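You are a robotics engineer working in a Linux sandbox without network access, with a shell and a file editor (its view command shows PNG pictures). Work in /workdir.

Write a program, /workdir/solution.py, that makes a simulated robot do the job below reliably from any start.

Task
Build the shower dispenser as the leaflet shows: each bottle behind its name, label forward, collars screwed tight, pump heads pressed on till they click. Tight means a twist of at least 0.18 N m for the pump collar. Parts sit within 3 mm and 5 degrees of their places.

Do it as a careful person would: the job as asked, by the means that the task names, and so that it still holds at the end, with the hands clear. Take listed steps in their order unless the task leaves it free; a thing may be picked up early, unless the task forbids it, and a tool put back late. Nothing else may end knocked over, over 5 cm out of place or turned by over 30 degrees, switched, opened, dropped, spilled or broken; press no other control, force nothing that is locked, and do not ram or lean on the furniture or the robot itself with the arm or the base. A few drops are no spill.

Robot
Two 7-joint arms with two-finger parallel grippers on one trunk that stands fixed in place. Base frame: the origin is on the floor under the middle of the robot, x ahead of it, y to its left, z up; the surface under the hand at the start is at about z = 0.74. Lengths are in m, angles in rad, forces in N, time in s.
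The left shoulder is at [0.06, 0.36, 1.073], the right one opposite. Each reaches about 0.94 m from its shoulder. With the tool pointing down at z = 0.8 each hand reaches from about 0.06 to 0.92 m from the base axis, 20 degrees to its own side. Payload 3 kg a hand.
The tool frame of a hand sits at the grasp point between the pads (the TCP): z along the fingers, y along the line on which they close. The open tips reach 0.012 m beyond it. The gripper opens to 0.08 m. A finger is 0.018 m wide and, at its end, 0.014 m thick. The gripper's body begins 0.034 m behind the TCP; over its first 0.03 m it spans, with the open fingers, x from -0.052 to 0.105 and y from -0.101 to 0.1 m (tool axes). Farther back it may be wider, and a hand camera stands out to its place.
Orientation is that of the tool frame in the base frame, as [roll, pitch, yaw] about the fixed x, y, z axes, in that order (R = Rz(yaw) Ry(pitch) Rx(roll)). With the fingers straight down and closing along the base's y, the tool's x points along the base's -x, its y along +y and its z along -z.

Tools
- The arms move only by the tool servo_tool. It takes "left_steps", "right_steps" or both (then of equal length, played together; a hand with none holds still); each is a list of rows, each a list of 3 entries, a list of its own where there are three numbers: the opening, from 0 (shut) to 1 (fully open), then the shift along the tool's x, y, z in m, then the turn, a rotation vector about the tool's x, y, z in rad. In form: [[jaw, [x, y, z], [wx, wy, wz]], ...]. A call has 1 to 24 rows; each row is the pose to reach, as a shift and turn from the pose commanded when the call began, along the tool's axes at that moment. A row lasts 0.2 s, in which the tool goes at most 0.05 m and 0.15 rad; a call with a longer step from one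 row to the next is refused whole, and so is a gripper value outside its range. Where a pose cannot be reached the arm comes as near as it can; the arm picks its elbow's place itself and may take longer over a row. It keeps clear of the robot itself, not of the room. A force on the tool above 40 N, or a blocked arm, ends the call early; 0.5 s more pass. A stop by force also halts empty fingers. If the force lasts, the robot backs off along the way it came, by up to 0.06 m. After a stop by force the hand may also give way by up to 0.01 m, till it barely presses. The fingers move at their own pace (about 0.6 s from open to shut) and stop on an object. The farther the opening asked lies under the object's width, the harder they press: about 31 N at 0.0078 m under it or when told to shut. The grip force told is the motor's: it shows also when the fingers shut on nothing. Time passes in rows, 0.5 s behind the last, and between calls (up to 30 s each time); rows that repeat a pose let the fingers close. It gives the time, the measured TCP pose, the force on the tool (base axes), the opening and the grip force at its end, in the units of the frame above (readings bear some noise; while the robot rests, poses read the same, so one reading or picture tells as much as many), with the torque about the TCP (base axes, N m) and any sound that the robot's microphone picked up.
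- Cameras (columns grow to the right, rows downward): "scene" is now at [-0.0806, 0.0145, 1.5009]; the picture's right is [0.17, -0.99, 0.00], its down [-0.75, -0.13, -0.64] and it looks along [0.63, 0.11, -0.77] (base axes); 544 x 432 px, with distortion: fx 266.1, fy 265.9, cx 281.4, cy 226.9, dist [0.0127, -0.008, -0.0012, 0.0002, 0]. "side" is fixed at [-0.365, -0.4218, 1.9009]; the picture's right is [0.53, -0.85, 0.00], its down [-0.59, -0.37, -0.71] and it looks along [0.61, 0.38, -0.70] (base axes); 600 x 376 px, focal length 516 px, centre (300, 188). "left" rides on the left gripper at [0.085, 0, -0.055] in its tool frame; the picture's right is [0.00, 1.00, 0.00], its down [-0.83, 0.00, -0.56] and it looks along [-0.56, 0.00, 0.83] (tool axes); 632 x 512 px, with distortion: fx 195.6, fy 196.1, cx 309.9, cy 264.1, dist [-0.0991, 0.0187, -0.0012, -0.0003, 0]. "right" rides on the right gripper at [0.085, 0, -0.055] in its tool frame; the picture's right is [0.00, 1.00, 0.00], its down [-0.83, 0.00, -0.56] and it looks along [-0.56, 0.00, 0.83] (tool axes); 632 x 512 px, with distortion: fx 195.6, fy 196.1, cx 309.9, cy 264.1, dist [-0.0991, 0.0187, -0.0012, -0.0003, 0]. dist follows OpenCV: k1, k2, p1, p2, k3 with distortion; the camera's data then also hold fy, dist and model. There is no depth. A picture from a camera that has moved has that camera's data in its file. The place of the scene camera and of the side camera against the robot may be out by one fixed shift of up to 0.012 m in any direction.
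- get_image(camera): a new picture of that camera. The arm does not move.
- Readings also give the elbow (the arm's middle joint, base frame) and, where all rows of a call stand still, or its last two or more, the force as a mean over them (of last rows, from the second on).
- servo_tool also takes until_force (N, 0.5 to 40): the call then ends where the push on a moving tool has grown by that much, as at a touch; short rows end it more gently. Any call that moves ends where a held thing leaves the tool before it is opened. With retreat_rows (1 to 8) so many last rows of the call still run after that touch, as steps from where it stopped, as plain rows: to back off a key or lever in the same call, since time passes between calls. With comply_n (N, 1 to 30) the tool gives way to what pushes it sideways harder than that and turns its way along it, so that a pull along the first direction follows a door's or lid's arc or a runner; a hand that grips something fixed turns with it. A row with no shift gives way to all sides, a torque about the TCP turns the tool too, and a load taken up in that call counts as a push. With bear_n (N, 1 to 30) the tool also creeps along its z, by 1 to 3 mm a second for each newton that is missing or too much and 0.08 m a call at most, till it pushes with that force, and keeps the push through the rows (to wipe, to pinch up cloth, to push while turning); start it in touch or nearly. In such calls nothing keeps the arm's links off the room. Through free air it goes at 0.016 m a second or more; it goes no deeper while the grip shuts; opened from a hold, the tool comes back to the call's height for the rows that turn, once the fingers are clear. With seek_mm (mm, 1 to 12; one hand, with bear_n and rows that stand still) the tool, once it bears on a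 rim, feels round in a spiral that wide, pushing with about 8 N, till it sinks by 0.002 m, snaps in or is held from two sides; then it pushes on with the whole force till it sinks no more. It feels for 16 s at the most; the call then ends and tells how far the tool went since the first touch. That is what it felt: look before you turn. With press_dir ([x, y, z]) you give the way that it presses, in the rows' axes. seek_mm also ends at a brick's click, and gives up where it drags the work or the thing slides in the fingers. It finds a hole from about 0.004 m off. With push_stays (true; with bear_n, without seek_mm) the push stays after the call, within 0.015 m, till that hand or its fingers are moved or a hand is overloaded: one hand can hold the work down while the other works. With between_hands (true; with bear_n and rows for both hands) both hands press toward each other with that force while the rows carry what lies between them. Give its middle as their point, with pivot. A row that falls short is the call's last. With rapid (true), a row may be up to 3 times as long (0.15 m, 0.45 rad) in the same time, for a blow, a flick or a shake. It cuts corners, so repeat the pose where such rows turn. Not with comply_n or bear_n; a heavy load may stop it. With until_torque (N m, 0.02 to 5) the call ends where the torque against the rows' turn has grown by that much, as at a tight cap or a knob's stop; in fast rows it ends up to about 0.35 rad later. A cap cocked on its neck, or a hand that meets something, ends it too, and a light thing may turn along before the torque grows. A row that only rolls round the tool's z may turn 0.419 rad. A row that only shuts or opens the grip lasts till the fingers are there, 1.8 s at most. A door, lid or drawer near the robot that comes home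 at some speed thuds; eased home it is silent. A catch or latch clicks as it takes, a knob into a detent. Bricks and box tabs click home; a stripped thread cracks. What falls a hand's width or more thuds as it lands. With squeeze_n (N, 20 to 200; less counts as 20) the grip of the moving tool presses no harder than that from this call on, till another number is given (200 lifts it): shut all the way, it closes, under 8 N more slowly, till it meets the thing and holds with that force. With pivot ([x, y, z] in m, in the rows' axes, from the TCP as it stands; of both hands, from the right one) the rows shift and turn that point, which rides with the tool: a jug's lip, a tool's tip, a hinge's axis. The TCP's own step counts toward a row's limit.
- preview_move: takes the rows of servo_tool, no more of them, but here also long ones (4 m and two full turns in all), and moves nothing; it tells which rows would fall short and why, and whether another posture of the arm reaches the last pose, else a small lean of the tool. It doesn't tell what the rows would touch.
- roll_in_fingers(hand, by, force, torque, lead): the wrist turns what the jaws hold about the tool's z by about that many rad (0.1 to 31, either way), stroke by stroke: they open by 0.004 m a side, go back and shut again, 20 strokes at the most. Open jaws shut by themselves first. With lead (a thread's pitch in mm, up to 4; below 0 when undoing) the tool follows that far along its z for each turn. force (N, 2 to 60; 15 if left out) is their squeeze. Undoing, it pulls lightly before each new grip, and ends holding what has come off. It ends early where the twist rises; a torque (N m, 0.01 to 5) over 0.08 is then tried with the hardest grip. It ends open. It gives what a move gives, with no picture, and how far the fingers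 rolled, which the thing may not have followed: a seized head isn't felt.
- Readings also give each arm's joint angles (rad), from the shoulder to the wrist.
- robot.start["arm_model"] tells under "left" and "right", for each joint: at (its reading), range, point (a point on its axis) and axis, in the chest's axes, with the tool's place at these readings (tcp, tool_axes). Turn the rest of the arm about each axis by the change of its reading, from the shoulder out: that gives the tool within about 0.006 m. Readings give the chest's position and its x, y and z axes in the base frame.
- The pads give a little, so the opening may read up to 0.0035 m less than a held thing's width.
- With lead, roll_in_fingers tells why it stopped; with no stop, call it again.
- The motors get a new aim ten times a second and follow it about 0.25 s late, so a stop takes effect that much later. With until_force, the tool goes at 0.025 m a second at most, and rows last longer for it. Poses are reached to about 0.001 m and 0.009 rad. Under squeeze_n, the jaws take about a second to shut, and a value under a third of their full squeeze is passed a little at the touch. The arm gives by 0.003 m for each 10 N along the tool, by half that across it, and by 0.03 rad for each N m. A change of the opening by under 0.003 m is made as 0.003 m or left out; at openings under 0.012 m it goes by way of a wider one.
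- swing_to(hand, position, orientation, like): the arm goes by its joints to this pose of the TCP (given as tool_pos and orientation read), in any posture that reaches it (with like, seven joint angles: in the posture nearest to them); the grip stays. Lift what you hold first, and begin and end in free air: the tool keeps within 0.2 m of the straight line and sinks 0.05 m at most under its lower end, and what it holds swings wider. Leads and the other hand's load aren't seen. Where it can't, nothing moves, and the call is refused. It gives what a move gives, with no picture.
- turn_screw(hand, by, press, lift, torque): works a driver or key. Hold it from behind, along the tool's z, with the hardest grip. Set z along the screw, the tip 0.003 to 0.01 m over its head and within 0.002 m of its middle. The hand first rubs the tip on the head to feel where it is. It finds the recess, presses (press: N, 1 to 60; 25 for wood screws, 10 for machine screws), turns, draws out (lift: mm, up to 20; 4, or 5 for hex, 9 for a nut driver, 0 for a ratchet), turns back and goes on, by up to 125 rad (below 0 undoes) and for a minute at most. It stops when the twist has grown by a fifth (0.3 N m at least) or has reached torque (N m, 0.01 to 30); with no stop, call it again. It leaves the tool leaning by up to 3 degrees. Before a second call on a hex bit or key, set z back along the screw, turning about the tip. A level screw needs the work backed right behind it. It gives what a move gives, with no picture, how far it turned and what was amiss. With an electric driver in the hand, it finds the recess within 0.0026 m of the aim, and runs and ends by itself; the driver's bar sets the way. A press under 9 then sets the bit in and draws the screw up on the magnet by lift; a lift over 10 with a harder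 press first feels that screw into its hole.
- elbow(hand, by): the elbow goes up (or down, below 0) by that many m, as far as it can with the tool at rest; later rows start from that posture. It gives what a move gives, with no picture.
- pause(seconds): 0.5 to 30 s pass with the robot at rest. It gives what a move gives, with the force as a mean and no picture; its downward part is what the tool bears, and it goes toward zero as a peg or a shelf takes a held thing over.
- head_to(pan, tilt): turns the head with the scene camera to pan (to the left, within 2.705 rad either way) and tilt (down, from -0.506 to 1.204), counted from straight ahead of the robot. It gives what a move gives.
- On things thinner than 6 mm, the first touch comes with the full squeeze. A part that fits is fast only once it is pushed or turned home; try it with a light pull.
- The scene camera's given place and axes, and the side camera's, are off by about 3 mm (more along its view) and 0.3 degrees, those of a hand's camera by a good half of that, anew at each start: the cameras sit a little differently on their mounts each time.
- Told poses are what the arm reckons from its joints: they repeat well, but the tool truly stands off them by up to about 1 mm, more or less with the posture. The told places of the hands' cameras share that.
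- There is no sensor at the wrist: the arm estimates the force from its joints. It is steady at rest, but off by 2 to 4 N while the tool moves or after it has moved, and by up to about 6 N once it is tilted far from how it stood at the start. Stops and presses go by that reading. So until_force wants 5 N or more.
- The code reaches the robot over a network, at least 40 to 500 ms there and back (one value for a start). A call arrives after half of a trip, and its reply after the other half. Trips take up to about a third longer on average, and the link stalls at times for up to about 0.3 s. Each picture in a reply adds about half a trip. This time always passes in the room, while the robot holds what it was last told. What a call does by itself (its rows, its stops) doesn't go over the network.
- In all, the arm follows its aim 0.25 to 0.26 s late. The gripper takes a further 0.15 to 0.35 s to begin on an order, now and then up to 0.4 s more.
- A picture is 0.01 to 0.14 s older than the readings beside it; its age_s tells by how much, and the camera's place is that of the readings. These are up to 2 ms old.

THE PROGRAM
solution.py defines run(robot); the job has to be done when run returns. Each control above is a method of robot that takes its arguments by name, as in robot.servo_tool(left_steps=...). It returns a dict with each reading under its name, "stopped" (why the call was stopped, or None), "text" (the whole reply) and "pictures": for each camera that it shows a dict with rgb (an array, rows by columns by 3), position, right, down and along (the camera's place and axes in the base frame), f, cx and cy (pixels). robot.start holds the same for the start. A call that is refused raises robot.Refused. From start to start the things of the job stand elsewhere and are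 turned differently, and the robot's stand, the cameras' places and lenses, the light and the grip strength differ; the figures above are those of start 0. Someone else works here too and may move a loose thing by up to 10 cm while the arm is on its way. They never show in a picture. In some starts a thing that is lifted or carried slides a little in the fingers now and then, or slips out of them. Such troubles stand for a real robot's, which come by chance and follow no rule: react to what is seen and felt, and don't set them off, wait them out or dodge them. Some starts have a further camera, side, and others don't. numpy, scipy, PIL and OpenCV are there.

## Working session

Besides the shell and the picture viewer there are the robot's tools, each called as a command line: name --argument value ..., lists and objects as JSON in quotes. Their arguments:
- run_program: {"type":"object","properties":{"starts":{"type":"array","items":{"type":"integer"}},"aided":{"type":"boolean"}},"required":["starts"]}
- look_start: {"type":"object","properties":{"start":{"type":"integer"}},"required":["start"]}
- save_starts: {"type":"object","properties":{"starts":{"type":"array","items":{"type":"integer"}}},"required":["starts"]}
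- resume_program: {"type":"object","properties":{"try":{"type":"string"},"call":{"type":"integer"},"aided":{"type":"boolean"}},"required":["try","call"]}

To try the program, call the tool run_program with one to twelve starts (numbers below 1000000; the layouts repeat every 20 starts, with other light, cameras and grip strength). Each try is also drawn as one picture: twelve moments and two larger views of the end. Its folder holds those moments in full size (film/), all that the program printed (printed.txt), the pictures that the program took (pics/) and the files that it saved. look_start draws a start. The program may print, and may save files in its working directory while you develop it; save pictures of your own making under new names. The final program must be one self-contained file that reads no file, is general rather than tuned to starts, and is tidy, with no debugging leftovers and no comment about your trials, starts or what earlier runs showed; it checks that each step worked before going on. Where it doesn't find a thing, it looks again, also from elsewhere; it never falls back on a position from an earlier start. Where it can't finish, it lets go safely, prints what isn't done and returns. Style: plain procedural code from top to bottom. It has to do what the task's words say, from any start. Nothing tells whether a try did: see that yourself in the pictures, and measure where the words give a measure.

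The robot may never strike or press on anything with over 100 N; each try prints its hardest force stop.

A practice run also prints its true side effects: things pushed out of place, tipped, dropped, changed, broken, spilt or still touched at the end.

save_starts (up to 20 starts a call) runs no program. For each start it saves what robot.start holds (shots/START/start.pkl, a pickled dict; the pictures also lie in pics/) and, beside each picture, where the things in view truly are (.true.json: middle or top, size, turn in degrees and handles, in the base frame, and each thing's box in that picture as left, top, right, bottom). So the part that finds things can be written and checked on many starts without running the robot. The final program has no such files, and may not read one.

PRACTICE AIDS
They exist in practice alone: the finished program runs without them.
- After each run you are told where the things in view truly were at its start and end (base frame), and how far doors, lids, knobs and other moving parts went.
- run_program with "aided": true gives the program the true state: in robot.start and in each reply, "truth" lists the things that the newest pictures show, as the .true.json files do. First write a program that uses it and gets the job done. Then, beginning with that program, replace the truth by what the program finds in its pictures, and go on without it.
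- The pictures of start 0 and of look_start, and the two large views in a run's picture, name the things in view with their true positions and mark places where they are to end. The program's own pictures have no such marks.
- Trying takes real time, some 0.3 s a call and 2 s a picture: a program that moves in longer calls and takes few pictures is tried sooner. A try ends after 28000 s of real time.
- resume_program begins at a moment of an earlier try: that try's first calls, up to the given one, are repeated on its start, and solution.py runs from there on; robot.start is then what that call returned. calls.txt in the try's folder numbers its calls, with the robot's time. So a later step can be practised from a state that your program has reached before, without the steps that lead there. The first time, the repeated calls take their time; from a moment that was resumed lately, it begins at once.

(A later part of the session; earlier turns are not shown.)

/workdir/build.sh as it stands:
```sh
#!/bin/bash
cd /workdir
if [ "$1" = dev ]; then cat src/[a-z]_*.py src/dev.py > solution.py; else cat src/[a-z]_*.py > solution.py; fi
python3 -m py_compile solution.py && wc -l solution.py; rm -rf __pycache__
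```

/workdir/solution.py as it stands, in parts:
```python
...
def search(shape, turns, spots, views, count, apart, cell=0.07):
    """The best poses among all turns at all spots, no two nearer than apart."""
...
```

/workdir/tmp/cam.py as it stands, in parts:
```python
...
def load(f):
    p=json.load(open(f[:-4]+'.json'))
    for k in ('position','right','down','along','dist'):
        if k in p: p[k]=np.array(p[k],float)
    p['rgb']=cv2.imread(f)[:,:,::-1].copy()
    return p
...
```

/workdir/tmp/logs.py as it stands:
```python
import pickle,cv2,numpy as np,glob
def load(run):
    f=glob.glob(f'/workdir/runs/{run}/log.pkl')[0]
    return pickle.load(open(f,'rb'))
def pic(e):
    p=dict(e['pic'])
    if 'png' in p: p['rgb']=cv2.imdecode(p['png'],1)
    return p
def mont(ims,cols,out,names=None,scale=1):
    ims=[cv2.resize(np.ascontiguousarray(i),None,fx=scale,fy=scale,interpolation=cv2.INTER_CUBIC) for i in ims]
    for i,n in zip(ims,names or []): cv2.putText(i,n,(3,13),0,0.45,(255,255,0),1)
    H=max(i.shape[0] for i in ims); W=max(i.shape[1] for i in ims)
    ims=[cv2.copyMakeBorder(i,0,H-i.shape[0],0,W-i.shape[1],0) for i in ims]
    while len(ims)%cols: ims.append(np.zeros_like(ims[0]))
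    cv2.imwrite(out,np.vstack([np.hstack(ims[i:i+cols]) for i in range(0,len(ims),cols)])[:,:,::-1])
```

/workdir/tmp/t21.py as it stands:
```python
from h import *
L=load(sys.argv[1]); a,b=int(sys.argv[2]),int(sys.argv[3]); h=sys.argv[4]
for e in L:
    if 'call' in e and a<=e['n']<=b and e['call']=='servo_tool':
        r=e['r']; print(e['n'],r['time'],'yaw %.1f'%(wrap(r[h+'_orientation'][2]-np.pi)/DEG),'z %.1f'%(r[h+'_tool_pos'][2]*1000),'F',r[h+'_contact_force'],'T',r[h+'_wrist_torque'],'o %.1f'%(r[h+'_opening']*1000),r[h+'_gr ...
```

```bash
cd /workdir && grep -h "pressed\|snap\|lowered dz -[1-9]" runs/035_start233/log.txt runs/035_start310/log.txt | cut -c1-110; cd tmp; python3 t21.py 035_start233 464 480 right | cut -c1-220; cat > t38.py <<'EOF'
from h import *
L=load('035_start233'); ims=[];names=[]
for e in L:
    if 'pic' in e and 463<e['n']<483: ims.append(pic(e)['rgb'][::-1,::-1][60:300,180:460]); names.append(str(e['n']))
mont(ims,4,'m.png',names,1.5)
EOF
python3 t38.py
```

```text
 234 #133  lowered dz -4.0 [-0.4, 0.9, 6.2]
 268 #155  lowered dz -4.0 [1.9, -0.3, 4.3]
 763 #433  HEARD snap
 768 #433  pressed [-1.6, 0.8, 20.2] (-2.7 68.2 144.3 y177 l171.6)
 768 #433  lowered dz -14.8 [-1.6, 0.8, 20.2]
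 788 #442  pressed [0.5, 0.4, 2.2] (1.5 67.2 173.5 y110 l179.6)
 828 #467  pressed [0.4, -0.2, 20.8] (-1.1 0.2 143.0 y180 l179.8)
 831 #471  HEARD snap
 833 #471  lowered dz -14.7 [0.7, -0.9, 26.4]
 847 #478  pressed [1.3, -0.1, 3.2] (2.6 0.3 173.7 y-110 l179.9)
 881 #502  HEARD snap
 886 #502  pressed [-1.2, -1.5, 20.2] (0.8 -67.6 142.7 y-3 l179.8)
 886 #502  lowered dz -14.6 [-1.2, -1.5, 20.2]
 901 #509  pressed [1.0, 2.9, 3.1] (1.1 -67.1 173.4 y-110 l179.7)
 211 #133  lowered dz -4.0 [1.5, -1.0, 6.0]
 242 #155  lowered dz -4.0 [1.4, -2.1, 6.4]
 707 #438  HEARD snap
 712 #438  pressed [-1.1, -4.0, 18.8] (-0.4 69.1 145.4 y-160 l159.9)
 712 #438  lowered dz -13.7 [-1.1, -4.0, 18.8]
 729 #447  pressed [0.2, -0.5, 3.3] (2.5 69.7 173.5 y110 l179.5)
 760 #472  HEARD snap
 764 #472  pressed [-2.3, -4.2, 19.4] (-0.1 -0.1 142.7 y180 l175.2)
 764 #472  lowered dz -15.3 [-2.3, -4.2, 19.4]
 781 #481  pressed [-0.1, 0.0, 2.1] (1.9 0.0 173.6 y110 l179.6)
 814 #506  HEARD snap
 818 #506  pressed [-2.5, -2.9, 21.9] (0.3 -68.1 142.6 y-28 l179.6)
 818 #506  lowered dz -13.9 [-2.5, -2.9, 21.9]
 832 #513  pressed [-0.2, -0.5, 2.9] (1.9 -67.6 173.3 y-110 l179.7)
465 821.2 yaw -0.4 z 922.3 F [-0.2, 1.8, 1.4] T [-0.04, -0.01, 0.03] o 20.3 28.2 {} 
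466 822.8 yaw -0.3 z 914.4 F [0.9, 0.8, 0.5] T [-0.03, 0.22, 0.11] o 20.3 28.1 {'until_force': 8} row 1 
467 827.8 yaw -0.3 z 909.1 F [0.4, -0.2, 20.8] T [0.0, 0.15, 0.12] o 20.8 28.3 {'until_force': 28} 
468 829.1 yaw -0.3 z 909.1 F [2.0, 1.7, 9.7] T [0.05, 0.24, 0.06] o 20.8 27.8 {} 
471 832.9 yaw -0.3 z 905.8 F [0.7, -0.9, 26.4] T [-0.04, 0.11, 0.04] o 20.8 27.9 {} 
472 834.5 yaw -0.3 z 904.9 F [1.7, 1.7, -0.2] T [-0.08, 0.18, 0.01] o 30.8 0.1 {} 
473 835.8 yaw -0.3 z 938.6 F [0.6, 1.7, -2.1] T [-0.04, 0.01, -0.07] o 30.8 0.0 {} 
476 840.5 yaw 70.3 z 938.4 F [1.2, 1.5, -0.4] T [-0.1, 0.18, 0.02] o 0.0 22.2 {} 
477 841.4 yaw 70.1 z 927.3 F [1.1, 0.0, -0.5] T [0.18, 0.09, 0.2] o 0.0 21.8 {} 
478 846.7 yaw 70.0 z 925.1 F [1.3, -0.1, 3.2] T [0.18, 0.07, -0.1] o 0.0 21.4 {'until_force': 28} row 23
479 847.9 yaw 70.0 z 947.3 F [0.6, 1.5, -0.2] T [-0.09, -0.05, -0.2] o 0.0 22.2 {} 
480 849.4 yaw 70.0 z 947.4 F [0.6, 1.6, -0.4] T [-0.07, -0.03, -0.17] o 60.2 0.1 {} 
```

View /workdir/tmp/m.png

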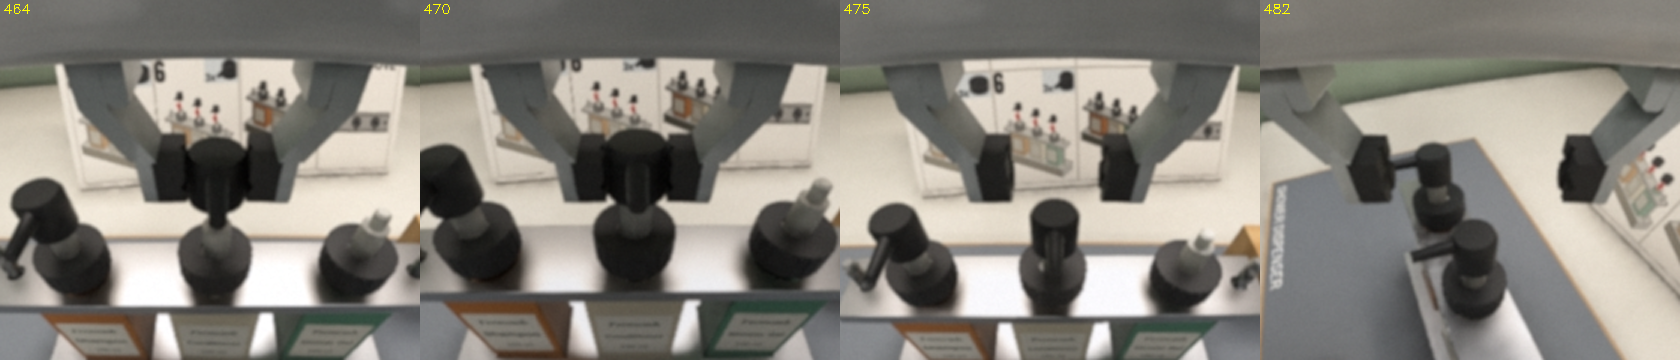

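```bash
cd /workdir && ./build.sh && awk 'length>120{print FILENAME": "FNR": "length}' solution.py; python3 - <<'EOF'
import ast,re,collections
src=open('solution.py').read(); t=ast.parse(src)
names=collections.Counter(n.id for n in ast.walk(t) if isinstance(n,ast.Name) and isinstance(n.ctx,ast.Load))
for n in t.body:
    ds=[n.name] if isinstance(n,(ast.FunctionDef,ast.ClassDef)) else [x.id for x in n.targets if isinstance(x,ast.Name)] if isinstance(n,ast.Assign) else [a.asname or a.name for a in n.names] if isinstance(n,(ast.Import,ast.ImportFrom)) else []
    for d in ds:
        if not names[d]: print('unused',d)
tops={n.name for n in t.body if isinstance(n,ast.FunctionDef)}
for f in ast.walk(t):
    if isinstance(f,ast.FunctionDef):
        st={n.id for n in ast.walk(f) if isinstance(n,ast.Name) and isinstance(n.ctx,ast.Store)}|{a.arg for a in f.args.args}
        ld={n.id for n in ast.walk(f) if isinstance(n,ast.Name) and isinstance(n.ctx,ast.Load)}
        if st-ld-{'_'}: print(f.name,'unused local',st-ld-{'_'})
        if st&tops: print(f.name,'shadows',st&tops)
print([l for l in src.splitlines() if re.search(r'\b(open|print|truth|pickle|trial|debug)\b\(?',l)])
EOF
grep -n "^ *#" solution.py | grep -v -- ---- | cut -c1-140; sed -n 1,12p solution.py
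```

```text
1604 solution.py
unused run
['    hand about it in degrees, how much wider the jaws open, and how far off its axis they take it."""', '    """Weighs which broad face bears the print, and turns the bottle\'s frame to have it at -x."""', '        print(f\'Stopped: {error}. Not done: {", ".join(undone)}.\')', "        print(f'The hand is not clear of the work: {error}.')", "        print('The dispenser is built.')"]
25:# What the program knows at present: the robot, its last reply, the kit, the parts, the hands.
198:# The first grip of a kind is the best; the others serve where room is short, the bar's last one by two holes.
208:# A bottle that has fallen over may also be taken by its body.
212:# alike: turns after which the part looks the same
213:# seat: height of its foot in the dispenser, over the board
214:# above: how far over its seat it is lined up
215:# slack: how far over its seat it may be let go
226:# Where parts are kept in the kit.
238:# How parts can rest on the ground, the likeliest first: standing, lying, leaning on something.
249:# The outline of one black finger pad as the hand's camera sees it, from the pad's gripping face.
383:    # Overexposed white spreads a little beyond its true edge.
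786:    # A hand in line with the forearm can lean sideways only if the elbow swings far out.
791:    # The elbow also swings outward as the wrist winds up; the arm has to stay over the work place.
1273:    # The fingers draw the part to their middle.
"""Builds the shower dispenser as its leaflet shows.

Order of work: three bottles into the caddy, the locking bar over their necks, three pumps,
three collars screwed tight, three pump heads pressed on.

Everything is found by laying models of the parts on the edges in the hand cameras' pictures.
Poses are 4 x 4 matrices in the base frame. The kit frame lies on the board under the middle of
the caddy, with the name plates toward -x. A part's frame lies in the middle of its foot, with
its label or spout toward -x.
"""
from functools import lru_cache
from itertools import islice, product
```

run_program --starts '[1000,1001,1002,1003,1004,1005,1006,1007,1008,1009]'

```text
start 1000: the program ran to its end; ended at 852 s after 481 calls; force stops 0; side effects: none; picture: runs/036_start1000/film.png
truly, at the start (base frame, m): locking bar middle [0.42, 0.1, 0.764], turned -90.0 degrees; square shampoo bottle middle [0.534, 0.339, 0.81], turned -100.0 degrees; dispenser pump middle [0.62, -0.08, 0.808], turned -90.0 degrees; square conditioner bottle middle [0.62, 0.28, 0.81], turned -90.0 degrees; dispenser pump middle [0.62, -0.14, 0.808], turned -90.0 degrees; square shower gel bottle middle [0.602, 0.388, 0.81], turned 88.0 degrees; dispenser pump middle [0.62, -0.2, 0.808], turned -90.0 degrees; pump collar middle [0.53, -0.075, 0.759], turned -90.0 degrees; pump head middle [0.436, -0.075, 0.761], turned -90.0 degrees; pump collar middle [0.53, -0.141, 0.759], turned -90.0 degrees; pump head middle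 [0.436, -0.141, 0.761], turned -90.0 degrees; pump collar middle [0.53, -0.207, 0.759], turned -90.0 degrees; pump head middle [0.467, -0.184, 0.761], turned 123.0 degrees; letter box lock of flat 7 middle [0.562, -0.51, 0.99], turned to 0.0 degrees (shut 0.0, open 90.0); letter box lock of flat 5 middle [0.562, -0.51, 1.115], turned to 0.0 degrees (shut 0.0, open 90.0); letter box door of flat 7 middle [0.662, -0.496, 1.007], turned to 0.0 degrees (shut 0.0, open 88.0)
truly, at the end (base frame, m): locking bar middle [0.561, 0.1, 0.858], turned -90.0 degrees; square shampoo bottle middle [0.561, 0.169, 0.817], turned -90.0 degrees; dispenser pump middle [0.561, 0.168, 0.851], turned -92.0 degrees; square conditioner bottle middle [0.561, 0.101, 0.817], turned -90.0 degrees; dispenser pump middle [0.561, 0.101, 0.851], turned -89.0 degrees; square shower gel bottle middle [0.561, 0.033, 0.817], turned -90.0 degrees; dispenser pump middle [0.561, 0.033, 0.851], turned -36.0 degrees; pump collar middle [0.561, 0.169, 0.873], turned -84.0 degrees; pump head middle [0.552, 0.168, 0.904], turned -90.0 degrees; pump collar middle [0.561, 0.033, 0.873], turned -72.0 degrees; pump head middle [0.552, 0.101, 0.904], turned -90.0 degrees; pump collar middle [0.561, 0.101, 0.873], turned -71.0 degrees; pump head middle [0.552, 0.033, 0.904], turned -88.0 degrees; letter flap of flat 8 middle [0.392, -0.496, 1.04], turned to -0.0 degrees (shut 0.0, open 80.0); letter box door of flat 8 middle [0.392, -0.496, 1.007], turned to 0.0 degrees (shut 0.0, open 88.0); letter box door of flat 6 middle [0.392, -0.496, 1.132], turned to 0.0 degrees (shut 0.0, open 88.0)
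truly, parts that move: letter box lock of flat 7 turns from 0 (shut) to 90 (open) degrees: 0 at the start, 0 to 0 on the way, 0 at the end; letter box lock of flat 5 turns from 0 (shut) to 90 (open) degrees: 0 at the start, 0 to 0 on the way, 0 at the end; letter box door of flat 7 turns from 0 (shut) to 88 (open) degrees: 0 at the start, 0 to 0 on the way, 0 at the end; letter flap of flat 7 turns from 0 (shut) to 80 (open) degrees: -0 at the start, -0 to -0 on the way, -0 at the end; letter flap of flat 8 turns from 0 (shut) to 80 (open) degrees: -0 at the start, -0 to -0 on the way, -0 at the end; letter box door of flat 8 turns from 0 (shut) to 88 (open) degrees: 0 at the start, 0 to 0 on the way, 0 at the end; letter box door of flat 6 turns from 0 (shut) to 88 (open) degrees: 0 at the start, 0 to 0 on the way, 0 at the end
The dispenser is built.

start 1001: the program ran to its end; ended at 919 s after 486 calls; force stops 0; side effects: none; picture: runs/036_start1001/film.png
truly, at the start (base frame, m): locking bar middle [0.47, 0.15, 0.764], turned -90.0 degrees; square shampoo bottle middle [0.57, 0.4, 0.81], turned -90.0 degrees; dispenser pump middle [0.67, -0.03, 0.808], turned -90.0 degrees; square conditioner bottle middle [0.67, 0.33, 0.81], turned -90.0 degrees; dispenser pump middle [0.67, -0.09, 0.808], turned -90.0 degrees; square shower gel bottle middle [0.67, 0.44, 0.81], turned -90.0 degrees; dispenser pump middle [0.67, -0.15, 0.808], turned -90.0 degrees; pump collar middle [0.58, -0.025, 0.759], turned -90.0 degrees; pump head middle [0.486, -0.025, 0.761], turned -90.0 degrees; pump collar middle [0.58, -0.091, 0.759], turned -90.0 degrees; pump head middle [0.486, -0.091, 0.761], turned -90.0 degrees; pump collar middle [0.58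, -0.157, 0.759], turned -90.0 degrees; pump head middle [0.48, -0.169, 0.761], turned -95.0 degrees; letter box lock of flat 5 middle [0.612, -0.46, 1.115], turned to 0.0 degrees (shut 0.0, open 90.0); letter box door of flat 5 middle [0.712, -0.446, 1.132], turned to 0.0 degrees (shut 0.0, open 88.0); letter flap of flat 7 middle [0.712, -0.446, 1.04], turned to -0.0 degrees (shut 0.0, open 80.0)
truly, at the end (base frame, m): locking bar middle [0.61, 0.15, 0.858], turned -90.0 degrees; square shampoo bottle middle [0.611, 0.219, 0.817], turned -90.0 degrees; dispenser pump middle [0.611, 0.219, 0.851], turned -37.0 degrees; square conditioner bottle middle [0.611, 0.151, 0.817], turned -90.0 degrees; dispenser pump middle [0.611, 0.151, 0.851], turned -98.0 degrees; square shower gel bottle middle [0.611, 0.083, 0.817], turned -90.0 degrees; dispenser pump middle [0.611, 0.083, 0.851], turned -35.0 degrees; pump collar middle [0.611, 0.219, 0.873], turned -78.0 degrees; pump head middle [0.602, 0.219, 0.904], turned -91.0 degrees; pump collar middle [0.611, 0.151, 0.873], turned -32.0 degrees; pump head middle [0.602, 0.151, 0.904], turned -90.0 degrees; pump collar middle [0.611, 0.083, 0.873], turned -30.0 degrees; pump head middle [0.603, 0.083, 0.904], turned -90.0 degrees; letter flap of flat 8 middle [0.442, -0.446, 1.04], turned to -0.0 degrees (shut 0.0, open 80.0); letter box door of flat 8 middle [0.442, -0.446, 1.007], turned to 0.0 degrees (shut 0.0, open 88.0); letter box door of flat 6 middle [0.442, -0.446, 1.132], turned to 0.0 degrees (shut 0.0, open 88.0)
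truly, parts that move: letter box lock of flat 5 turns from 0 (shut) to 90 (open) degrees: 0 at the start, 0 to 0 on the way, 0 at the end; letter box door of flat 5 turns from 0 (shut) to 88 (open) degrees: 0 at the start, 0 to 0 on the way, 0 at the end; letter flap of flat 7 turns from 0 (shut) to 80 (open) degrees: -0 at the start, -0 to -0 on the way, -0 at the end; letter box lock of flat 7 turns from 0 (shut) to 90 (open) degrees: 0 at the start, 0 to 0 on the way, 0 at the end; letter flap of flat 8 turns from 0 (shut) to 80 (open) degrees: -0 at the start, -0 to -0 on the way, -0 at the end; letter box door of flat 8 turns from 0 (shut) to 88 (open) degrees: 0 at the start, 0 to 0 on the way, 0 at the end; letter box door of flat 6 turns from 0 (shut) to 88 (open) degrees: 0 at the start, 0 to 0 on the way, 0 at the end; letter box door of flat 7 turns from 0 (shut) to 88 (open) degrees: 0 at the start, 0 to 0 on the way, 0 at the end
The dispenser is built.

start 1002: the program ran to its end; ended at 631 s after 203 calls; force stops 0; side effects: none; picture: runs/036_start1002/film.png
truly, at the start (base frame, m): locking bar middle [0.62, 0.05, 0.764], turned -90.0 degrees; square shampoo bottle middle [0.72, 0.3, 0.81], turned -90.0 degrees; dispenser pump middle [0.82, -0.13, 0.808], turned -90.0 degrees; square conditioner bottle middle [0.82, 0.23, 0.81], turned -90.0 degrees; dispenser pump middle [0.82, -0.19, 0.808], turned -90.0 degrees; square shower gel bottle middle [0.832, 0.355, 0.81], turned 2.0 degrees; dispenser pump middle [0.82, -0.25, 0.808], turned -90.0 degrees; pump collar middle [0.73, -0.125, 0.759], turned -90.0 degrees; pump head middle [0.636, -0.125, 0.761], turned -90.0 degrees; pump collar middle [0.739, -0.184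, 0.759], turned -84.0 degrees; pump head middle [0.636, -0.191, 0.761], turned -90.0 degrees; pump collar middle [0.739, -0.274, 0.759], turned -63.0 degrees; pump head middle [0.636, -0.257, 0.761], turned -90.0 degrees; letter flap of flat 8 middle [0.592, -0.546, 1.04], turned to -0.0 degrees (shut 0.0, open 80.0); letter box door of flat 8 middle [0.592, -0.546, 1.007], turned to 0.0 degrees (shut 0.0, open 88.0); letter box door of flat 6 middle [0.592, -0.546, 1.132], turned to 0.0 degrees (shut 0.0, open 88.0)
truly, at the end (base frame, m): locking bar middle [0.62, 0.05, 0.764], turned -90.0 degrees; square shampoo bottle middle [0.72, 0.3, 0.81], turned -90.0 degrees; dispenser pump middle [0.82, -0.13, 0.808], turned -90.0 degrees; square conditioner bottle middle [0.772, 0.076, 0.84], turned -87.0 degrees; dispenser pump middle [0.82, -0.19, 0.808], turned -90.0 degrees; square shower gel bottle middle [0.76, -0.018, 0.817], turned -90.0 degrees; dispenser pump middle [0.82, -0.25, 0.808], turned -90.0 degrees; pump collar middle [0.73, -0.125, 0.759], turned -90.0 degrees; pump head middle [0.636, -0.125, 0.761], turned -90.0 degrees; pump collar middle [0.739, -0.184, 0.759], turned -84.0 degrees; pump head middle [0.636, -0.191, 0.761], turned -90.0 degrees; pump collar middle [0.739, -0.274, 0.759], turned -63.0 degrees; pump head middle [0.636, -0.257, 0.761], turned -90.0 degrees; letter flap of flat 8 middle [0.592, -0.546, 1.04], turned to -0.0 degrees (shut 0.0, open 80.0); letter box door of flat 8 middle [0.592, -0.546, 1.007], turned to 0.0 degrees (shut 0.0, open 88.0); letter box door of flat 6 middle [0.592, -0.546, 1.132], turned to 0.0 degrees (shut 0.0, open 88.0)
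truly, parts that move: letter flap of flat 8 turns from 0 (shut) to 80 (open) degrees: -0 at the start, -0 to -0 on the way, -0 at the end; letter box door of flat 8 turns from 0 (shut) to 88 (open) degrees: 0 at the start, 0 to 0 on the way, 0 at the end; letter box door of flat 6 turns from 0 (shut) to 88 (open) degrees: 0 at the start, 0 to 0 on the way, 0 at the end; letter box door of flat 7 turns from 0 (shut) to 88 (open) degrees: 0 at the start, 0 to 0 on the way, 0 at the end; letter flap of flat 7 turns from 0 (shut) to 80 (open) degrees: -0 at the start, -0 to -0 on the way, -0 at the end
Stopped: a bottle is not to be found. Not done: bottles, locking bar, pumps, collars, pump heads.

start 1003: the program ran to its end; ended at 818 s after 500 calls; force stops 0; side effects: none; picture: runs/036_start1003/film.png
truly, at the start (base frame, m): locking bar middle [0.57, 0.0, 0.764], turned -90.0 degrees; square shampoo bottle middle [0.665, 0.237, 0.81], turned -69.0 degrees; dispenser pump middle [0.77, -0.18, 0.808], turned -90.0 degrees; square conditioner bottle middle [0.77, 0.18, 0.81], turned -90.0 degrees; dispenser pump middle [0.77, -0.24, 0.808], turned -90.0 degrees; square shower gel bottle middle [0.77, 0.29, 0.81], turned -90.0 degrees; dispenser pump middle [0.77, -0.3, 0.808], turned -90.0 degrees; pump collar middle [0.68, -0.175, 0.759], turned -90.0 degrees; pump head middle [0.586, -0.175, 0.761], turned -90.0 degrees; pump collar middle [0.68, -0.241, 0.759], turned -90.0 degrees; pump head middle [0.586, -0.241, 0.761], turned -90.0 degrees; pump collar middle [0.68, -0.307, 0.759], turned -90.0 degrees; pump head middle [0.586, -0.307, 0.761], turned -90.0 degrees; letter box lock of flat 6 middle [0.442, -0.61, 1.115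], turned to 0.0 degrees (shut 0.0, open 90.0); letter box door of flat 6 middle [0.542, -0.596, 1.132], turned to 0.0 degrees (shut 0.0, open 88.0); letter flap of flat 8 middle [0.542, -0.596, 1.04], turned to -0.0 degrees (shut 0.0, open 80.0)
truly, at the end (base frame, m): locking bar middle [0.71, 0.0, 0.858], turned -90.0 degrees; square shampoo bottle middle [0.711, 0.069, 0.817], turned -90.0 degrees; dispenser pump middle [0.711, -0.067, 0.851], turned -86.0 degrees; square conditioner bottle middle [0.711, 0.001, 0.817], turned -90.0 degrees; dispenser pump middle [0.711, 0.069, 0.851], turned -94.0 degrees; square shower gel bottle middle [0.711, -0.067, 0.817], turned -91.0 degrees; dispenser pump middle [0.711, 0.001, 0.851], turned -90.0 degrees; pump collar middle [0.711, -0.067, 0.873], turned -89.0 degrees; pump head middle [0.702, -0.067, 0.904], turned -90.0 degrees; pump collar middle [0.711, 0.001, 0.873], turned -103.0 degrees; pump head middle [0.702, 0.001, 0.904], turned -89.0 degrees; pump collar middle [0.711, 0.069, 0.873], turned -83.0 degrees; pump head middle [0.702, 0.069, 0.904], turned -90.0 degrees; letter flap of flat 8 middle [0.542, -0.596, 1.04], turned to -0.0 degrees (shut 0.0, open 80.0); letter box door of flat 8 middle [0.542, -0.596, 1.007], turned to 0.0 degrees (shut 0.0, open 88.0); letter box door of flat 6 middle [0.542, -0.596, 1.132], turned to 0.0 degrees (shut 0.0, open 88.0)
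truly, parts that move: letter box lock of flat 6 turns from 0 (shut) to 90 (open) degrees: 0 at the start, 0 to 0 on the way, 0 at the end; letter box door of flat 6 turns from 0 (shut) to 88 (open) degrees: 0 at the start, 0 to 0 on the way, 0 at the end; letter flap of flat 8 turns from 0 (shut) to 80 (open) degrees: -0 at the start, -0 to -0 on the way, -0 at the end; letter box lock of flat 7 turns from 0 (shut) to 90 (open) degrees: 0 at the start, 0 to 0 on the way, 0 at the end; letter flap of flat 7 turns from 0 (shut) to 80 (open) degrees: -0 at the start, -0 to -0 on the way, -0 at the end; letter box door of flat 8 turns from 0 (shut) to 88 (open) degrees: 0 at the start, 0 to 0 on the way, 0 at the end; letter box door of flat 7 turns from 0 (shut) to 88 (open) degrees: 0 at the start, 0 to 0 on the way, 0 at the end
The dispenser is built.

start 1004: the program ran to its end; ended at 804 s after 499 calls; force stops 0; side effects: none; picture: runs/036_start1004/film.png
truly, at the start (base frame, m): locking bar middle [0.62, 0.0, 0.764], turned -90.0 degrees; square shampoo bottle middle [0.706, 0.239, 0.81], turned 178.0 degrees; dispenser pump middle [0.82, -0.18, 0.808], turned -90.0 degrees; square conditioner bottle middle [0.82, 0.18, 0.81], turned -90.0 degrees; dispenser pump middle [0.82, -0.24, 0.808], turned -90.0 degrees; square shower gel bottle middle [0.82, 0.29, 0.81], turned -90.0 degrees; dispenser pump middle [0.82, -0.3, 0.808], turned -90.0 degrees; pump collar middle [0.73, -0.175, 0.759], turned -90.0 degrees; pump head middle [0.641, -0.155, 0.761], turned -90.0 degrees; pump collar middle [0.73, -0.241, 0.759], turned -90.0 degrees; pump head middle [0.636, -0.241, 0.761], turned -90.0 degrees; pump collar middle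 [0.73, -0.307, 0.759], turned -90.0 degrees; pump head middle [0.636, -0.307, 0.761], turned -90.0 degrees; dispenser caddy middle [0.76, 0.0, 0.817], turned -90.0 degrees; grey work board middle [0.73, 0.0, 0.786], turned -90.0 degrees; letter box lock of flat 6 middle [0.492, -0.61, 1.115], turned to 0.0 degrees (shut 0.0, open 90.0)
truly, at the end (base frame, m): locking bar middle [0.76, 0.0, 0.858], turned -90.0 degrees; square shampoo bottle middle [0.761, 0.068, 0.817], turned -90.0 degrees; dispenser pump middle [0.761, -0.067, 0.851], turned -59.0 degrees; square conditioner bottle middle [0.761, 0.001, 0.817], turned -90.0 degrees; dispenser pump middle [0.761, 0.068, 0.851], turned -74.0 degrees; square shower gel bottle middle [0.761, -0.067, 0.817], turned -90.0 degrees; dispenser pump middle [0.761, 0.001, 0.851], turned -89.0 degrees; pump collar middle [0.761, -0.067, 0.873], turned -82.0 degrees; pump head middle [0.752, -0.067, 0.904], turned -90.0 degrees; pump collar middle [0.761, 0.001, 0.873], turned -81.0 degrees; pump head middle [0.752, 0.001, 0.904], turned -90.0 degrees; pump collar middle [0.761, 0.068, 0.873], turned -90.0 degrees; pump head middle [0.753, 0.067, 0.904], turned -88.0 degrees; letter flap of flat 8 middle [0.592, -0.596, 1.04], turned to -0.0 degrees (shut 0.0, open 80.0); letter box door of flat 8 middle [0.592, -0.596, 1.007], turned to 0.0 degrees (shut 0.0, open 88.0); letter box door of flat 6 middle [0.592, -0.596, 1.132], turned to 0.0 degrees (shut 0.0, open 88.0)
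truly, parts that move: letter box lock of flat 6 turns from 0 (shut) to 90 (open) degrees: 0 at the start, 0 to 0 on the way, 0 at the end; letter box door of flat 6 turns from 0 (shut) to 88 (open) degrees: 0 at the start, 0 to 0 on the way, 0 at the end; letter flap of flat 8 turns from 0 (shut) to 80 (open) degrees: -0 at the start, -0 to -0 on the way, -0 at the end; letter box lock of flat 7 turns from 0 (shut) to 90 (open) degrees: 0 at the start, 0 to 0 on the way, 0 at the end; letter box door of flat 7 turns from 0 (shut) to 88 (open) degrees: 0 at the start, 0 to 0 on the way, 0 at the end; letter box door of flat 8 turns from 0 (shut) to 88 (open) degrees: 0 at the start, 0 to 0 on the way, 0 at the end; letter box door of flat 5 turns from 0 (shut) to 88 (open) degrees: 0 at the start, 0 to 0 on the way, 0 at the end
The dispenser is built.

start 1005: the program ran to its end; ended at 898 s after 514 calls; force stops 0; side effects: none; picture: runs/036_start1005/film.png
truly, at the start (base frame, m): locking bar middle [0.47, 0.05, 0.764], turned -90.0 degrees; square shampoo bottle middle [0.57, 0.3, 0.81], turned -90.0 degrees; dispenser pump middle [0.67, -0.13, 0.808], turned -90.0 degrees; square conditioner bottle middle [0.658, 0.238, 0.81], turned 87.0 degrees; dispenser pump middle [0.67, -0.19, 0.808], turned -90.0 degrees; square shower gel bottle middle [0.665, 0.316, 0.81], turned 37.0 degrees; dispenser pump middle [0.67, -0.25, 0.808], turned -90.0 degrees; pump collar middle [0.581, -0.107, 0.759], turned -55.0 degrees; pump head middle [0.486, -0.125, 0.761], turned -90.0 degrees; pump collar middle [0.58, -0.191, 0.759], turned -90.0 degrees; pump head middle [0.486, -0.191, 0.761], turned -90.0 degrees; pump collar middle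 [0.595, -0.246, 0.759], turned -169.0 degrees; pump head middle [0.486, -0.257, 0.761], turned -90.0 degrees; letter box door of flat 8 middle [0.442, -0.546, 1.007], turned to 0.0 degrees (shut 0.0, open 88.0); letter flap of flat 8 middle [0.442, -0.546, 1.04], turned to -0.0 degrees (shut 0.0, open 80.0); letter box door of flat 6 middle [0.442, -0.546, 1.132], turned to 0.0 degrees (shut 0.0, open 88.0)
truly, at the end (base frame, m): locking bar middle [0.611, 0.05, 0.858], turned -90.0 degrees; square shampoo bottle middle [0.611, 0.119, 0.817], turned -90.0 degrees; dispenser pump middle [0.61, 0.119, 0.851], turned -87.0 degrees; square conditioner bottle middle [0.611, 0.051, 0.817], turned -90.0 degrees; dispenser pump middle [0.611, 0.05, 0.851], turned -99.0 degrees; square shower gel bottle middle [0.611, -0.017, 0.817], turned -90.0 degrees; dispenser pump middle [0.61, -0.017, 0.851], turned -87.0 degrees; pump collar middle [0.611, -0.017, 0.873], turned -44.0 degrees; pump head middle [0.602, -0.017, 0.904], turned -90.0 degrees; pump collar middle [0.611, 0.119, 0.873], turned -36.0 degrees; pump head middle [0.602, 0.05, 0.904], turned -89.0 degrees; pump collar middle [0.611, 0.051, 0.873], turned -145.0 degrees; pump head middle [0.601, 0.119, 0.904], turned -90.0 degrees; letter flap of flat 8 middle [0.442, -0.546, 1.04], turned to -0.0 degrees (shut 0.0, open 80.0); letter box door of flat 8 middle [0.442, -0.546, 1.007], turned to 0.0 degrees (shut 0.0, open 88.0); letter box door of flat 6 middle [0.442, -0.546, 1.132], turned to 0.0 degrees (shut 0.0, open 88.0)
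truly, parts that move: letter box door of flat 8 turns from 0 (shut) to 88 (open) degrees: 0 at the start, 0 to 0 on the way, 0 at the end; letter flap of flat 8 turns from 0 (shut) to 80 (open) degrees: -0 at the start, -0 to -0 on the way, -0 at the end; letter box door of flat 6 turns from 0 (shut) to 88 (open) degrees: 0 at the start, 0 to 0 on the way, 0 at the end; letter box lock of flat 7 turns from 0 (shut) to 90 (open) degrees: 0 at the start, 0 to 0 on the way, 0 at the end; letter flap of flat 7 turns from 0 (shut) to 80 (open) degrees: -0 at the start, -0 to -0 on the way, -0 at the end; letter box door of flat 7 turns from 0 (shut) to 88 (open) degrees: 0 at the start, 0 to 0 on the way, 0 at the end
The dispenser is built.

start 1006: the program ran to its end; ended at 982 s after 486 calls; force stops 0; side effects: none; picture: runs/036_start1006/film.png
truly, at the start (base frame, m): locking bar middle [0.47, 0.05, 0.764], turned -90.0 degrees; square shampoo bottle middle [0.57, 0.281, 0.81], turned 150.0 degrees; dispenser pump middle [0.67, -0.13, 0.808], turned -90.0 degrees; square conditioner bottle middle [0.67, 0.23, 0.81], turned -90.0 degrees; dispenser pump middle [0.67, -0.19, 0.808], turned -90.0 degrees; square shower gel bottle middle [0.675, 0.333, 0.81], turned 125.0 degrees; dispenser pump middle [0.67, -0.25, 0.808], turned -90.0 degrees; pump collar middle [0.58, -0.125, 0.759], turned -90.0 degrees; pump head middle [0.486, -0.125, 0.761], turned -90.0 degrees; pump collar middle [0.58, -0.191, 0.759], turned -90.0 degrees; pump head middle [0.486, -0.191, 0.761], turned -90.0 degrees; pump collar middle [0.594, -0.259, 0.759], turned 91.0 degrees; pump head middle [0.479, -0.262, 0.761], turned -155.0 degrees; letter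 box door of flat 8 middle [0.442, -0.546, 1.007], turned to 0.0 degrees (shut 0.0, open 88.0); letter flap of flat 8 middle [0.442, -0.546, 1.04], turned to -0.0 degrees (shut 0.0, open 80.0); letter box door of flat 6 middle [0.442, -0.546, 1.132], turned to 0.0 degrees (shut 0.0, open 88.0)
truly, at the end (base frame, m): locking bar middle [0.611, 0.05, 0.858], turned -90.0 degrees; square shampoo bottle middle [0.611, 0.119, 0.817], turned -90.0 degrees; dispenser pump middle [0.611, 0.119, 0.851], turned -103.0 degrees; square conditioner bottle middle [0.611, 0.051, 0.817], turned -90.0 degrees; dispenser pump middle [0.611, 0.051, 0.851], turned -95.0 degrees; square shower gel bottle middle [0.611, -0.017, 0.817], turned -90.0 degrees; dispenser pump middle [0.611, -0.017, 0.851], turned -81.0 degrees; pump collar middle [0.611, -0.017, 0.873], turned -84.0 degrees; pump head middle [0.602, 0.051, 0.904], turned -90.0 degrees; pump collar middle [0.611, 0.051, 0.873], turned -103.0 degrees; pump head middle [0.602, 0.119, 0.904], turned -90.0 degrees; pump collar middle [0.611, 0.119, 0.873], turned 86.0 degrees; pump head middle [0.602, -0.017, 0.904], turned -90.0 degrees; letter flap of flat 8 middle [0.442, -0.546, 1.04], turned to -0.0 degrees (shut 0.0, open 80.0); letter box door of flat 8 middle [0.442, -0.546, 1.007], turned to 0.0 degrees (shut 0.0, open 88.0); letter box door of flat 6 middle [0.442, -0.546, 1.132], turned to 0.0 degrees (shut 0.0, open 88.0)
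truly, parts that move: letter box door of flat 8 turns from 0 (shut) to 88 (open) degrees: 0 at the start, 0 to 0 on the way, 0 at the end; letter flap of flat 8 turns from 0 (shut) to 80 (open) degrees: -0 at the start, -0 to -0 on the way, -0 at the end; letter box door of flat 6 turns from 0 (shut) to 88 (open) degrees: 0 at the start, 0 to 0 on the way, 0 at the end; letter box door of flat 7 turns from 0 (shut) to 88 (open) degrees: 0 at the start, 0 to 0 on the way, 0 at the end; letter box door of flat 5 turns from 0 (shut) to 88 (open) degrees: 0 at the start, 0 to 0 on the way, 0 at the end; letter flap of flat 5 turns from 0 (shut) to 80 (open) degrees: -0 at the start, -0 to -0 on the way, -0 at the end; letter box lock of flat 8 turns from 0 (shut) to 90 (open) degrees: 0 at the start, 0 to 0 on the way, 0 at the end
The dispenser is built.

start 1007: the program ran to its end; ended at 986 s after 506 calls; force stops 0; side effects: none; picture: runs/036_start1007/film.png
truly, at the start (base frame, m): locking bar middle [0.52, 0.0, 0.764], turned -90.0 degrees; square shampoo bottle middle [0.62, 0.25, 0.81], turned -90.0 degrees; dispenser pump middle [0.72, -0.18, 0.808], turned -90.0 degrees; square conditioner bottle middle [0.72, 0.18, 0.81], turned -90.0 degrees; dispenser pump middle [0.72, -0.24, 0.808], turned -90.0 degrees; square shower gel bottle middle [0.709, 0.275, 0.81], turned 42.0 degrees; dispenser pump middle [0.72, -0.3, 0.808], turned -90.0 degrees; pump collar middle [0.63, -0.175, 0.759], turned -90.0 degrees; pump head middle [0.536, -0.175, 0.761], turned -90.0 degrees; pump collar middle [0.63, -0.241, 0.759], turned -90.0 degrees; pump head middle [0.536, -0.241, 0.761], turned -90.0 degrees; pump collar middle [0.63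, -0.307, 0.759], turned -90.0 degrees; pump head middle [0.537, -0.319, 0.761], turned 11.0 degrees; letter flap of flat 8 middle [0.492, -0.596, 1.04], turned to -0.0 degrees (shut 0.0, open 80.0); letter box door of flat 8 middle [0.492, -0.596, 1.007], turned to 0.0 degrees (shut 0.0, open 88.0); letter box door of flat 6 middle [0.492, -0.596, 1.132], turned to 0.0 degrees (shut 0.0, open 88.0)
truly, at the end (base frame, m): locking bar middle [0.66, 0.0, 0.858], turned -90.0 degrees; square shampoo bottle middle [0.661, 0.069, 0.817], turned -90.0 degrees; dispenser pump middle [0.661, -0.067, 0.851], turned -93.0 degrees; square conditioner bottle middle [0.661, 0.001, 0.817], turned -90.0 degrees; dispenser pump middle [0.661, 0.069, 0.851], turned -92.0 degrees; square shower gel bottle middle [0.661, -0.067, 0.817], turned -90.0 degrees; dispenser pump middle [0.661, 0.001, 0.851], turned -91.0 degrees; pump collar middle [0.661, -0.067, 0.873], turned -88.0 degrees; pump head middle [0.652, 0.001, 0.904], turned -90.0 degrees; pump collar middle [0.661, 0.001, 0.873], turned -100.0 degrees; pump head middle [0.652, 0.069, 0.904], turned -90.0 degrees; pump collar middle [0.661, 0.069, 0.873], turned -100.0 degrees; pump head middle [0.652, -0.067, 0.904], turned -90.0 degrees; letter flap of flat 8 middle [0.492, -0.596, 1.04], turned to -0.0 degrees (shut 0.0, open 80.0); letter box door of flat 8 middle [0.492, -0.596, 1.007], turned to 0.0 degrees (shut 0.0, open 88.0); letter box door of flat 6 middle [0.492, -0.596, 1.132], turned to 0.0 degrees (shut 0.0, open 88.0)
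truly, parts that move: letter flap of flat 8 turns from 0 (shut) to 80 (open) degrees: -0 at the start, -0 to -0 on the way, -0 at the end; letter box door of flat 8 turns from 0 (shut) to 88 (open) degrees: 0 at the start, 0 to 0 on the way, 0 at the end; letter box door of flat 6 turns from 0 (shut) to 88 (open) degrees: 0 at the start, 0 to 0 on the way, 0 at the end; letter box door of flat 7 turns from 0 (shut) to 88 (open) degrees: 0 at the start, 0 to 0 on the way, 0 at the end; letter flap of flat 7 turns from 0 (shut) to 80 (open) degrees: -0 at the start, -0 to -0 on the way, -0 at the end; letter box door of flat 5 turns from 0 (shut) to 88 (open) degrees: 0 at the start, 0 to 0 on the way, 0 at the end; letter box lock of flat 5 turns from 0 (shut) to 90 (open) degrees: 0 at the start, 0 to 0 on the way, 0 at the end; letter box lock of flat 8 turns from 0 (shut) to 90 (open) degrees: 0 at the start, 0 to 0 on the way, 0 at the end
The dispenser is built.

start 1008: the program ran to its end; ended at 893 s after 519 calls; force stops 0; side effects: none; picture: runs/036_start1008/film.png
truly, at the start (base frame, m): locking bar middle [0.52, 0.0, 0.764], turned -90.0 degrees; square shampoo bottle middle [0.62, 0.25, 0.81], turned -90.0 degrees; dispenser pump middle [0.72, -0.18, 0.808], turned -90.0 degrees; square conditioner bottle middle [0.72, 0.18, 0.81], turned -90.0 degrees; dispenser pump middle [0.72, -0.24, 0.808], turned -90.0 degrees; square shower gel bottle middle [0.737, 0.309, 0.81], turned -176.0 degrees; dispenser pump middle [0.72, -0.3, 0.808], turned -90.0 degrees; pump collar middle [0.63, -0.175, 0.759], turned -90.0 degrees; pump head middle [0.554, -0.151, 0.761], turned 123.0 degrees; pump collar middle [0.63, -0.241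, 0.759], turned -90.0 degrees; pump head middle [0.536, -0.241, 0.761], turned -90.0 degrees; pump collar middle [0.63, -0.307, 0.759], turned -90.0 degrees; pump head middle [0.536, -0.307, 0.761], turned -90.0 degrees; letter flap of flat 8 middle [0.492, -0.596, 1.04], turned to -0.0 degrees (shut 0.0, open 80.0); letter box door of flat 6 middle [0.492, -0.596, 1.132], turned to 0.0 degrees (shut 0.0, open 88.0); letter box door of flat 8 middle [0.492, -0.596, 1.007], turned to 0.0 degrees (shut 0.0, open 88.0)
truly, at the end (base frame, m): locking bar middle [0.661, 0.0, 0.858], turned -90.0 degrees; square shampoo bottle middle [0.661, 0.069, 0.817], turned -90.0 degrees; dispenser pump middle [0.66, -0.068, 0.851], turned -87.0 degrees; square conditioner bottle middle [0.661, 0.001, 0.817], turned -91.0 degrees; dispenser pump middle [0.661, 0.069, 0.851], turned -92.0 degrees; square shower gel bottle middle [0.661, -0.067, 0.817], turned -90.0 degrees; dispenser pump middle [0.661, 0.0, 0.851], turned -92.0 degrees; pump collar middle [0.661, -0.067, 0.873], turned -86.0 degrees; pump head middle [0.652, -0.067, 0.904], turned -92.0 degrees; pump collar middle [0.661, 0.001, 0.873], turned -76.0 degrees; pump head middle [0.652, 0.0, 0.904], turned -90.0 degrees; pump collar middle [0.661, 0.069, 0.873], turned -101.0 degrees; pump head middle [0.652, 0.069, 0.904], turned -90.0 degrees; letter flap of flat 8 middle [0.492, -0.596, 1.04], turned to -0.0 degrees (shut 0.0, open 80.0); letter box door of flat 8 middle [0.492, -0.596, 1.007], turned to 0.0 degrees (shut 0.0, open 88.0); letter box door of flat 6 middle [0.492, -0.596, 1.132], turned to 0.0 degrees (shut 0.0, open 88.0)
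truly, parts that move: letter flap of flat 8 turns from 0 (shut) to 80 (open) degrees: -0 at the start, -0 to -0 on the way, -0 at the end; letter box door of flat 6 turns from 0 (shut) to 88 (open) degrees: 0 at the start, 0 to 0 on the way, 0 at the end; letter box door of flat 8 turns from 0 (shut) to 88 (open) degrees: 0 at the start, 0 to 0 on the way, 0 at the end; letter box door of flat 7 turns from 0 (shut) to 88 (open) degrees: 0 at the start, 0 to 0 on the way, 0 at the end; letter flap of flat 7 turns from 0 (shut) to 80 (open) degrees: -0 at the start, -0 to -0 on the way, -0 at the end; letter box lock of flat 7 turns from 0 (shut) to 90 (open) degrees: 0 at the start, 0 to 0 on the way, 0 at the end
The dispenser is built.

start 1009: the program ran to its end; ended at 808 s after 522 calls; force stops 0; side effects: none; picture: runs/036_start1009/film.png
truly, at the start (base frame, m): locking bar middle [0.42, -0.05, 0.764], turned -90.0 degrees; square shampoo bottle middle [0.52, 0.2, 0.81], turned -90.0 degrees; dispenser pump middle [0.62, -0.23, 0.808], turned -90.0 degrees; square conditioner bottle middle [0.62, 0.13, 0.81], turned -90.0 degrees; dispenser pump middle [0.62, -0.29, 0.808], turned -90.0 degrees; square shower gel bottle middle [0.606, 0.257, 0.81], turned -123.0 degrees; dispenser pump middle [0.62, -0.35, 0.808], turned -90.0 degrees; pump collar middle [0.53, -0.225, 0.759], turned -90.0 degrees; pump head middle [0.462, -0.229, 0.761], turned 6.0 degrees; pump collar middle [0.521, -0.306, 0.759], turned 14.0 degrees; pump head middle [0.461, -0.282, 0.761], turned 176.0 degrees; pump collar middle [0.53, -0.357, 0.759], turned -90.0 degrees; pump head middle [0.436, -0.357, 0.761], turned -90.0 degrees; letter flap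 of flat 8 middle [0.392, -0.646, 1.04], turned to -0.0 degrees (shut 0.0, open 80.0); letter box door of flat 8 middle [0.392, -0.646, 1.007], turned to 0.0 degrees (shut 0.0, open 88.0); letter box door of flat 6 middle [0.392, -0.646, 1.132], turned to 0.0 degrees (shut 0.0, open 88.0)
truly, at the end (base frame, m): locking bar middle [0.56, -0.05, 0.858], turned -90.0 degrees; square shampoo bottle middle [0.561, 0.018, 0.817], turned -91.0 degrees; dispenser pump middle [0.56, -0.117, 0.851], turned -87.0 degrees; square conditioner bottle middle [0.561, -0.049, 0.817], turned -90.0 degrees; dispenser pump middle [0.561, 0.018, 0.851], turned -83.0 degrees; square shower gel bottle middle [0.561, -0.117, 0.817], turned -90.0 degrees; dispenser pump middle [0.561, -0.05, 0.851], turned -87.0 degrees; pump collar middle [0.561, 0.018, 0.873], turned -88.0 degrees; pump head middle [0.552, -0.05, 0.904], turned -90.0 degrees; pump collar middle [0.561, -0.117, 0.873], turned 23.0 degrees; pump head middle [0.551, -0.118, 0.904], turned -88.0 degrees; pump collar middle [0.561, -0.049, 0.873], turned -103.0 degrees; pump head middle [0.552, 0.018, 0.904], turned -89.0 degrees; letter flap of flat 8 middle [0.392, -0.646, 1.04], turned to -0.0 degrees (shut 0.0, open 80.0); letter box door of flat 8 middle [0.392, -0.646, 1.007], turned to 0.0 degrees (shut 0.0, open 88.0); letter box door of flat 6 middle [0.392, -0.646, 1.132], turned to 0.0 degrees (shut 0.0, open 88.0)
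truly, parts that move: letter flap of flat 8 turns from 0 (shut) to 80 (open) degrees: -0 at the start, -0 to -0 on the way, -0 at the end; letter box door of flat 8 turns from 0 (shut) to 88 (open) degrees: 0 at the start, 0 to 0 on the way, 0 at the end; letter box door of flat 6 turns from 0 (shut) to 88 (open) degrees: 0 at the start, 0 to 0 on the way, 0 at the end; letter box lock of flat 7 turns from 0 (shut) to 90 (open) degrees: 0 at the start, 0 to 0 on the way, 0 at the end; letter flap of flat 7 turns from 0 (shut) to 80 (open) degrees: -0 at the start, -0 to -0 on the way, -0 at the end; letter box door of flat 7 turns from 0 (shut) to 88 (open) degrees: 0 at the start, 0 to 0 on the way, 0 at the end
The dispenser is built.
```

```bash
cd /workdir && cp solution.py tmp/solution_clean_036.py && sed -n 54,66p runs/036_start1002/calls.txt | cut -c1-170; ls runs/036_start1002/pics | grep png | tr '\n' ' ' | cut -c1-700; grep -c . runs/036_*/calls.txt | head -2; grep -il "left the tool" runs/036_*/calls.txt
```

```text
54 115.7 s servo_tool
55 118.4 s servo_tool
56 120.6 s servo_tool
57 122.4 s pause
58 123.7 s servo_tool
59 125.7 s servo_tool
60 127.1 s pause
61 127.4 s get_image
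62 130.8 s servo_tool
63 132.2 s pause
64 132.5 s get_image
65 166.2 s servo_tool
66 167.7 s pause
000_left.png 000_right.png 000_scene.png 002_left.png 004_right.png 011_right.png 014_right.png 018_right.png 024_left.png 028_left.png 032_left.png 036_left.png 040_left.png 048_left.png 051_left.png 059_left.png 063_left.png 066_left.png 076_left.png 080_left.png 084_left.png 087_left.png 091_left.png 097_right.png 100_right.png 103_right.png 107_right.png 110_right.png 114_right.png 120_left.png 124_left.png 127_left.png 132_left.png 135_left.png 139_left.png 142_left.png 145_left.png 151_right.png 154_right.png 157_right.png 161_right.png 164_right.png 167_right.png 173_left.png 176_left.png 179_left.png 184_left.png 187_left.png 191_left.png 194_left.png 197_left.png 202_right.png 205_r
runs/036_start1000/calls.txt:481
runs/036_start1001/calls.txt:486
```

```bash
cd /workdir/tmp && python3 - <<'EOF'
from logs import *
ns=['059_left','063_left','066_left','076_left','100_right','120_left']
mont([cv2.imread(f'/workdir/runs/036_start1002/pics/{n}.png')[::-1,::-1,::-1][90:] for n in ns],3,'m.png',ns,0.9)
EOF
```

```text
(no output)
```

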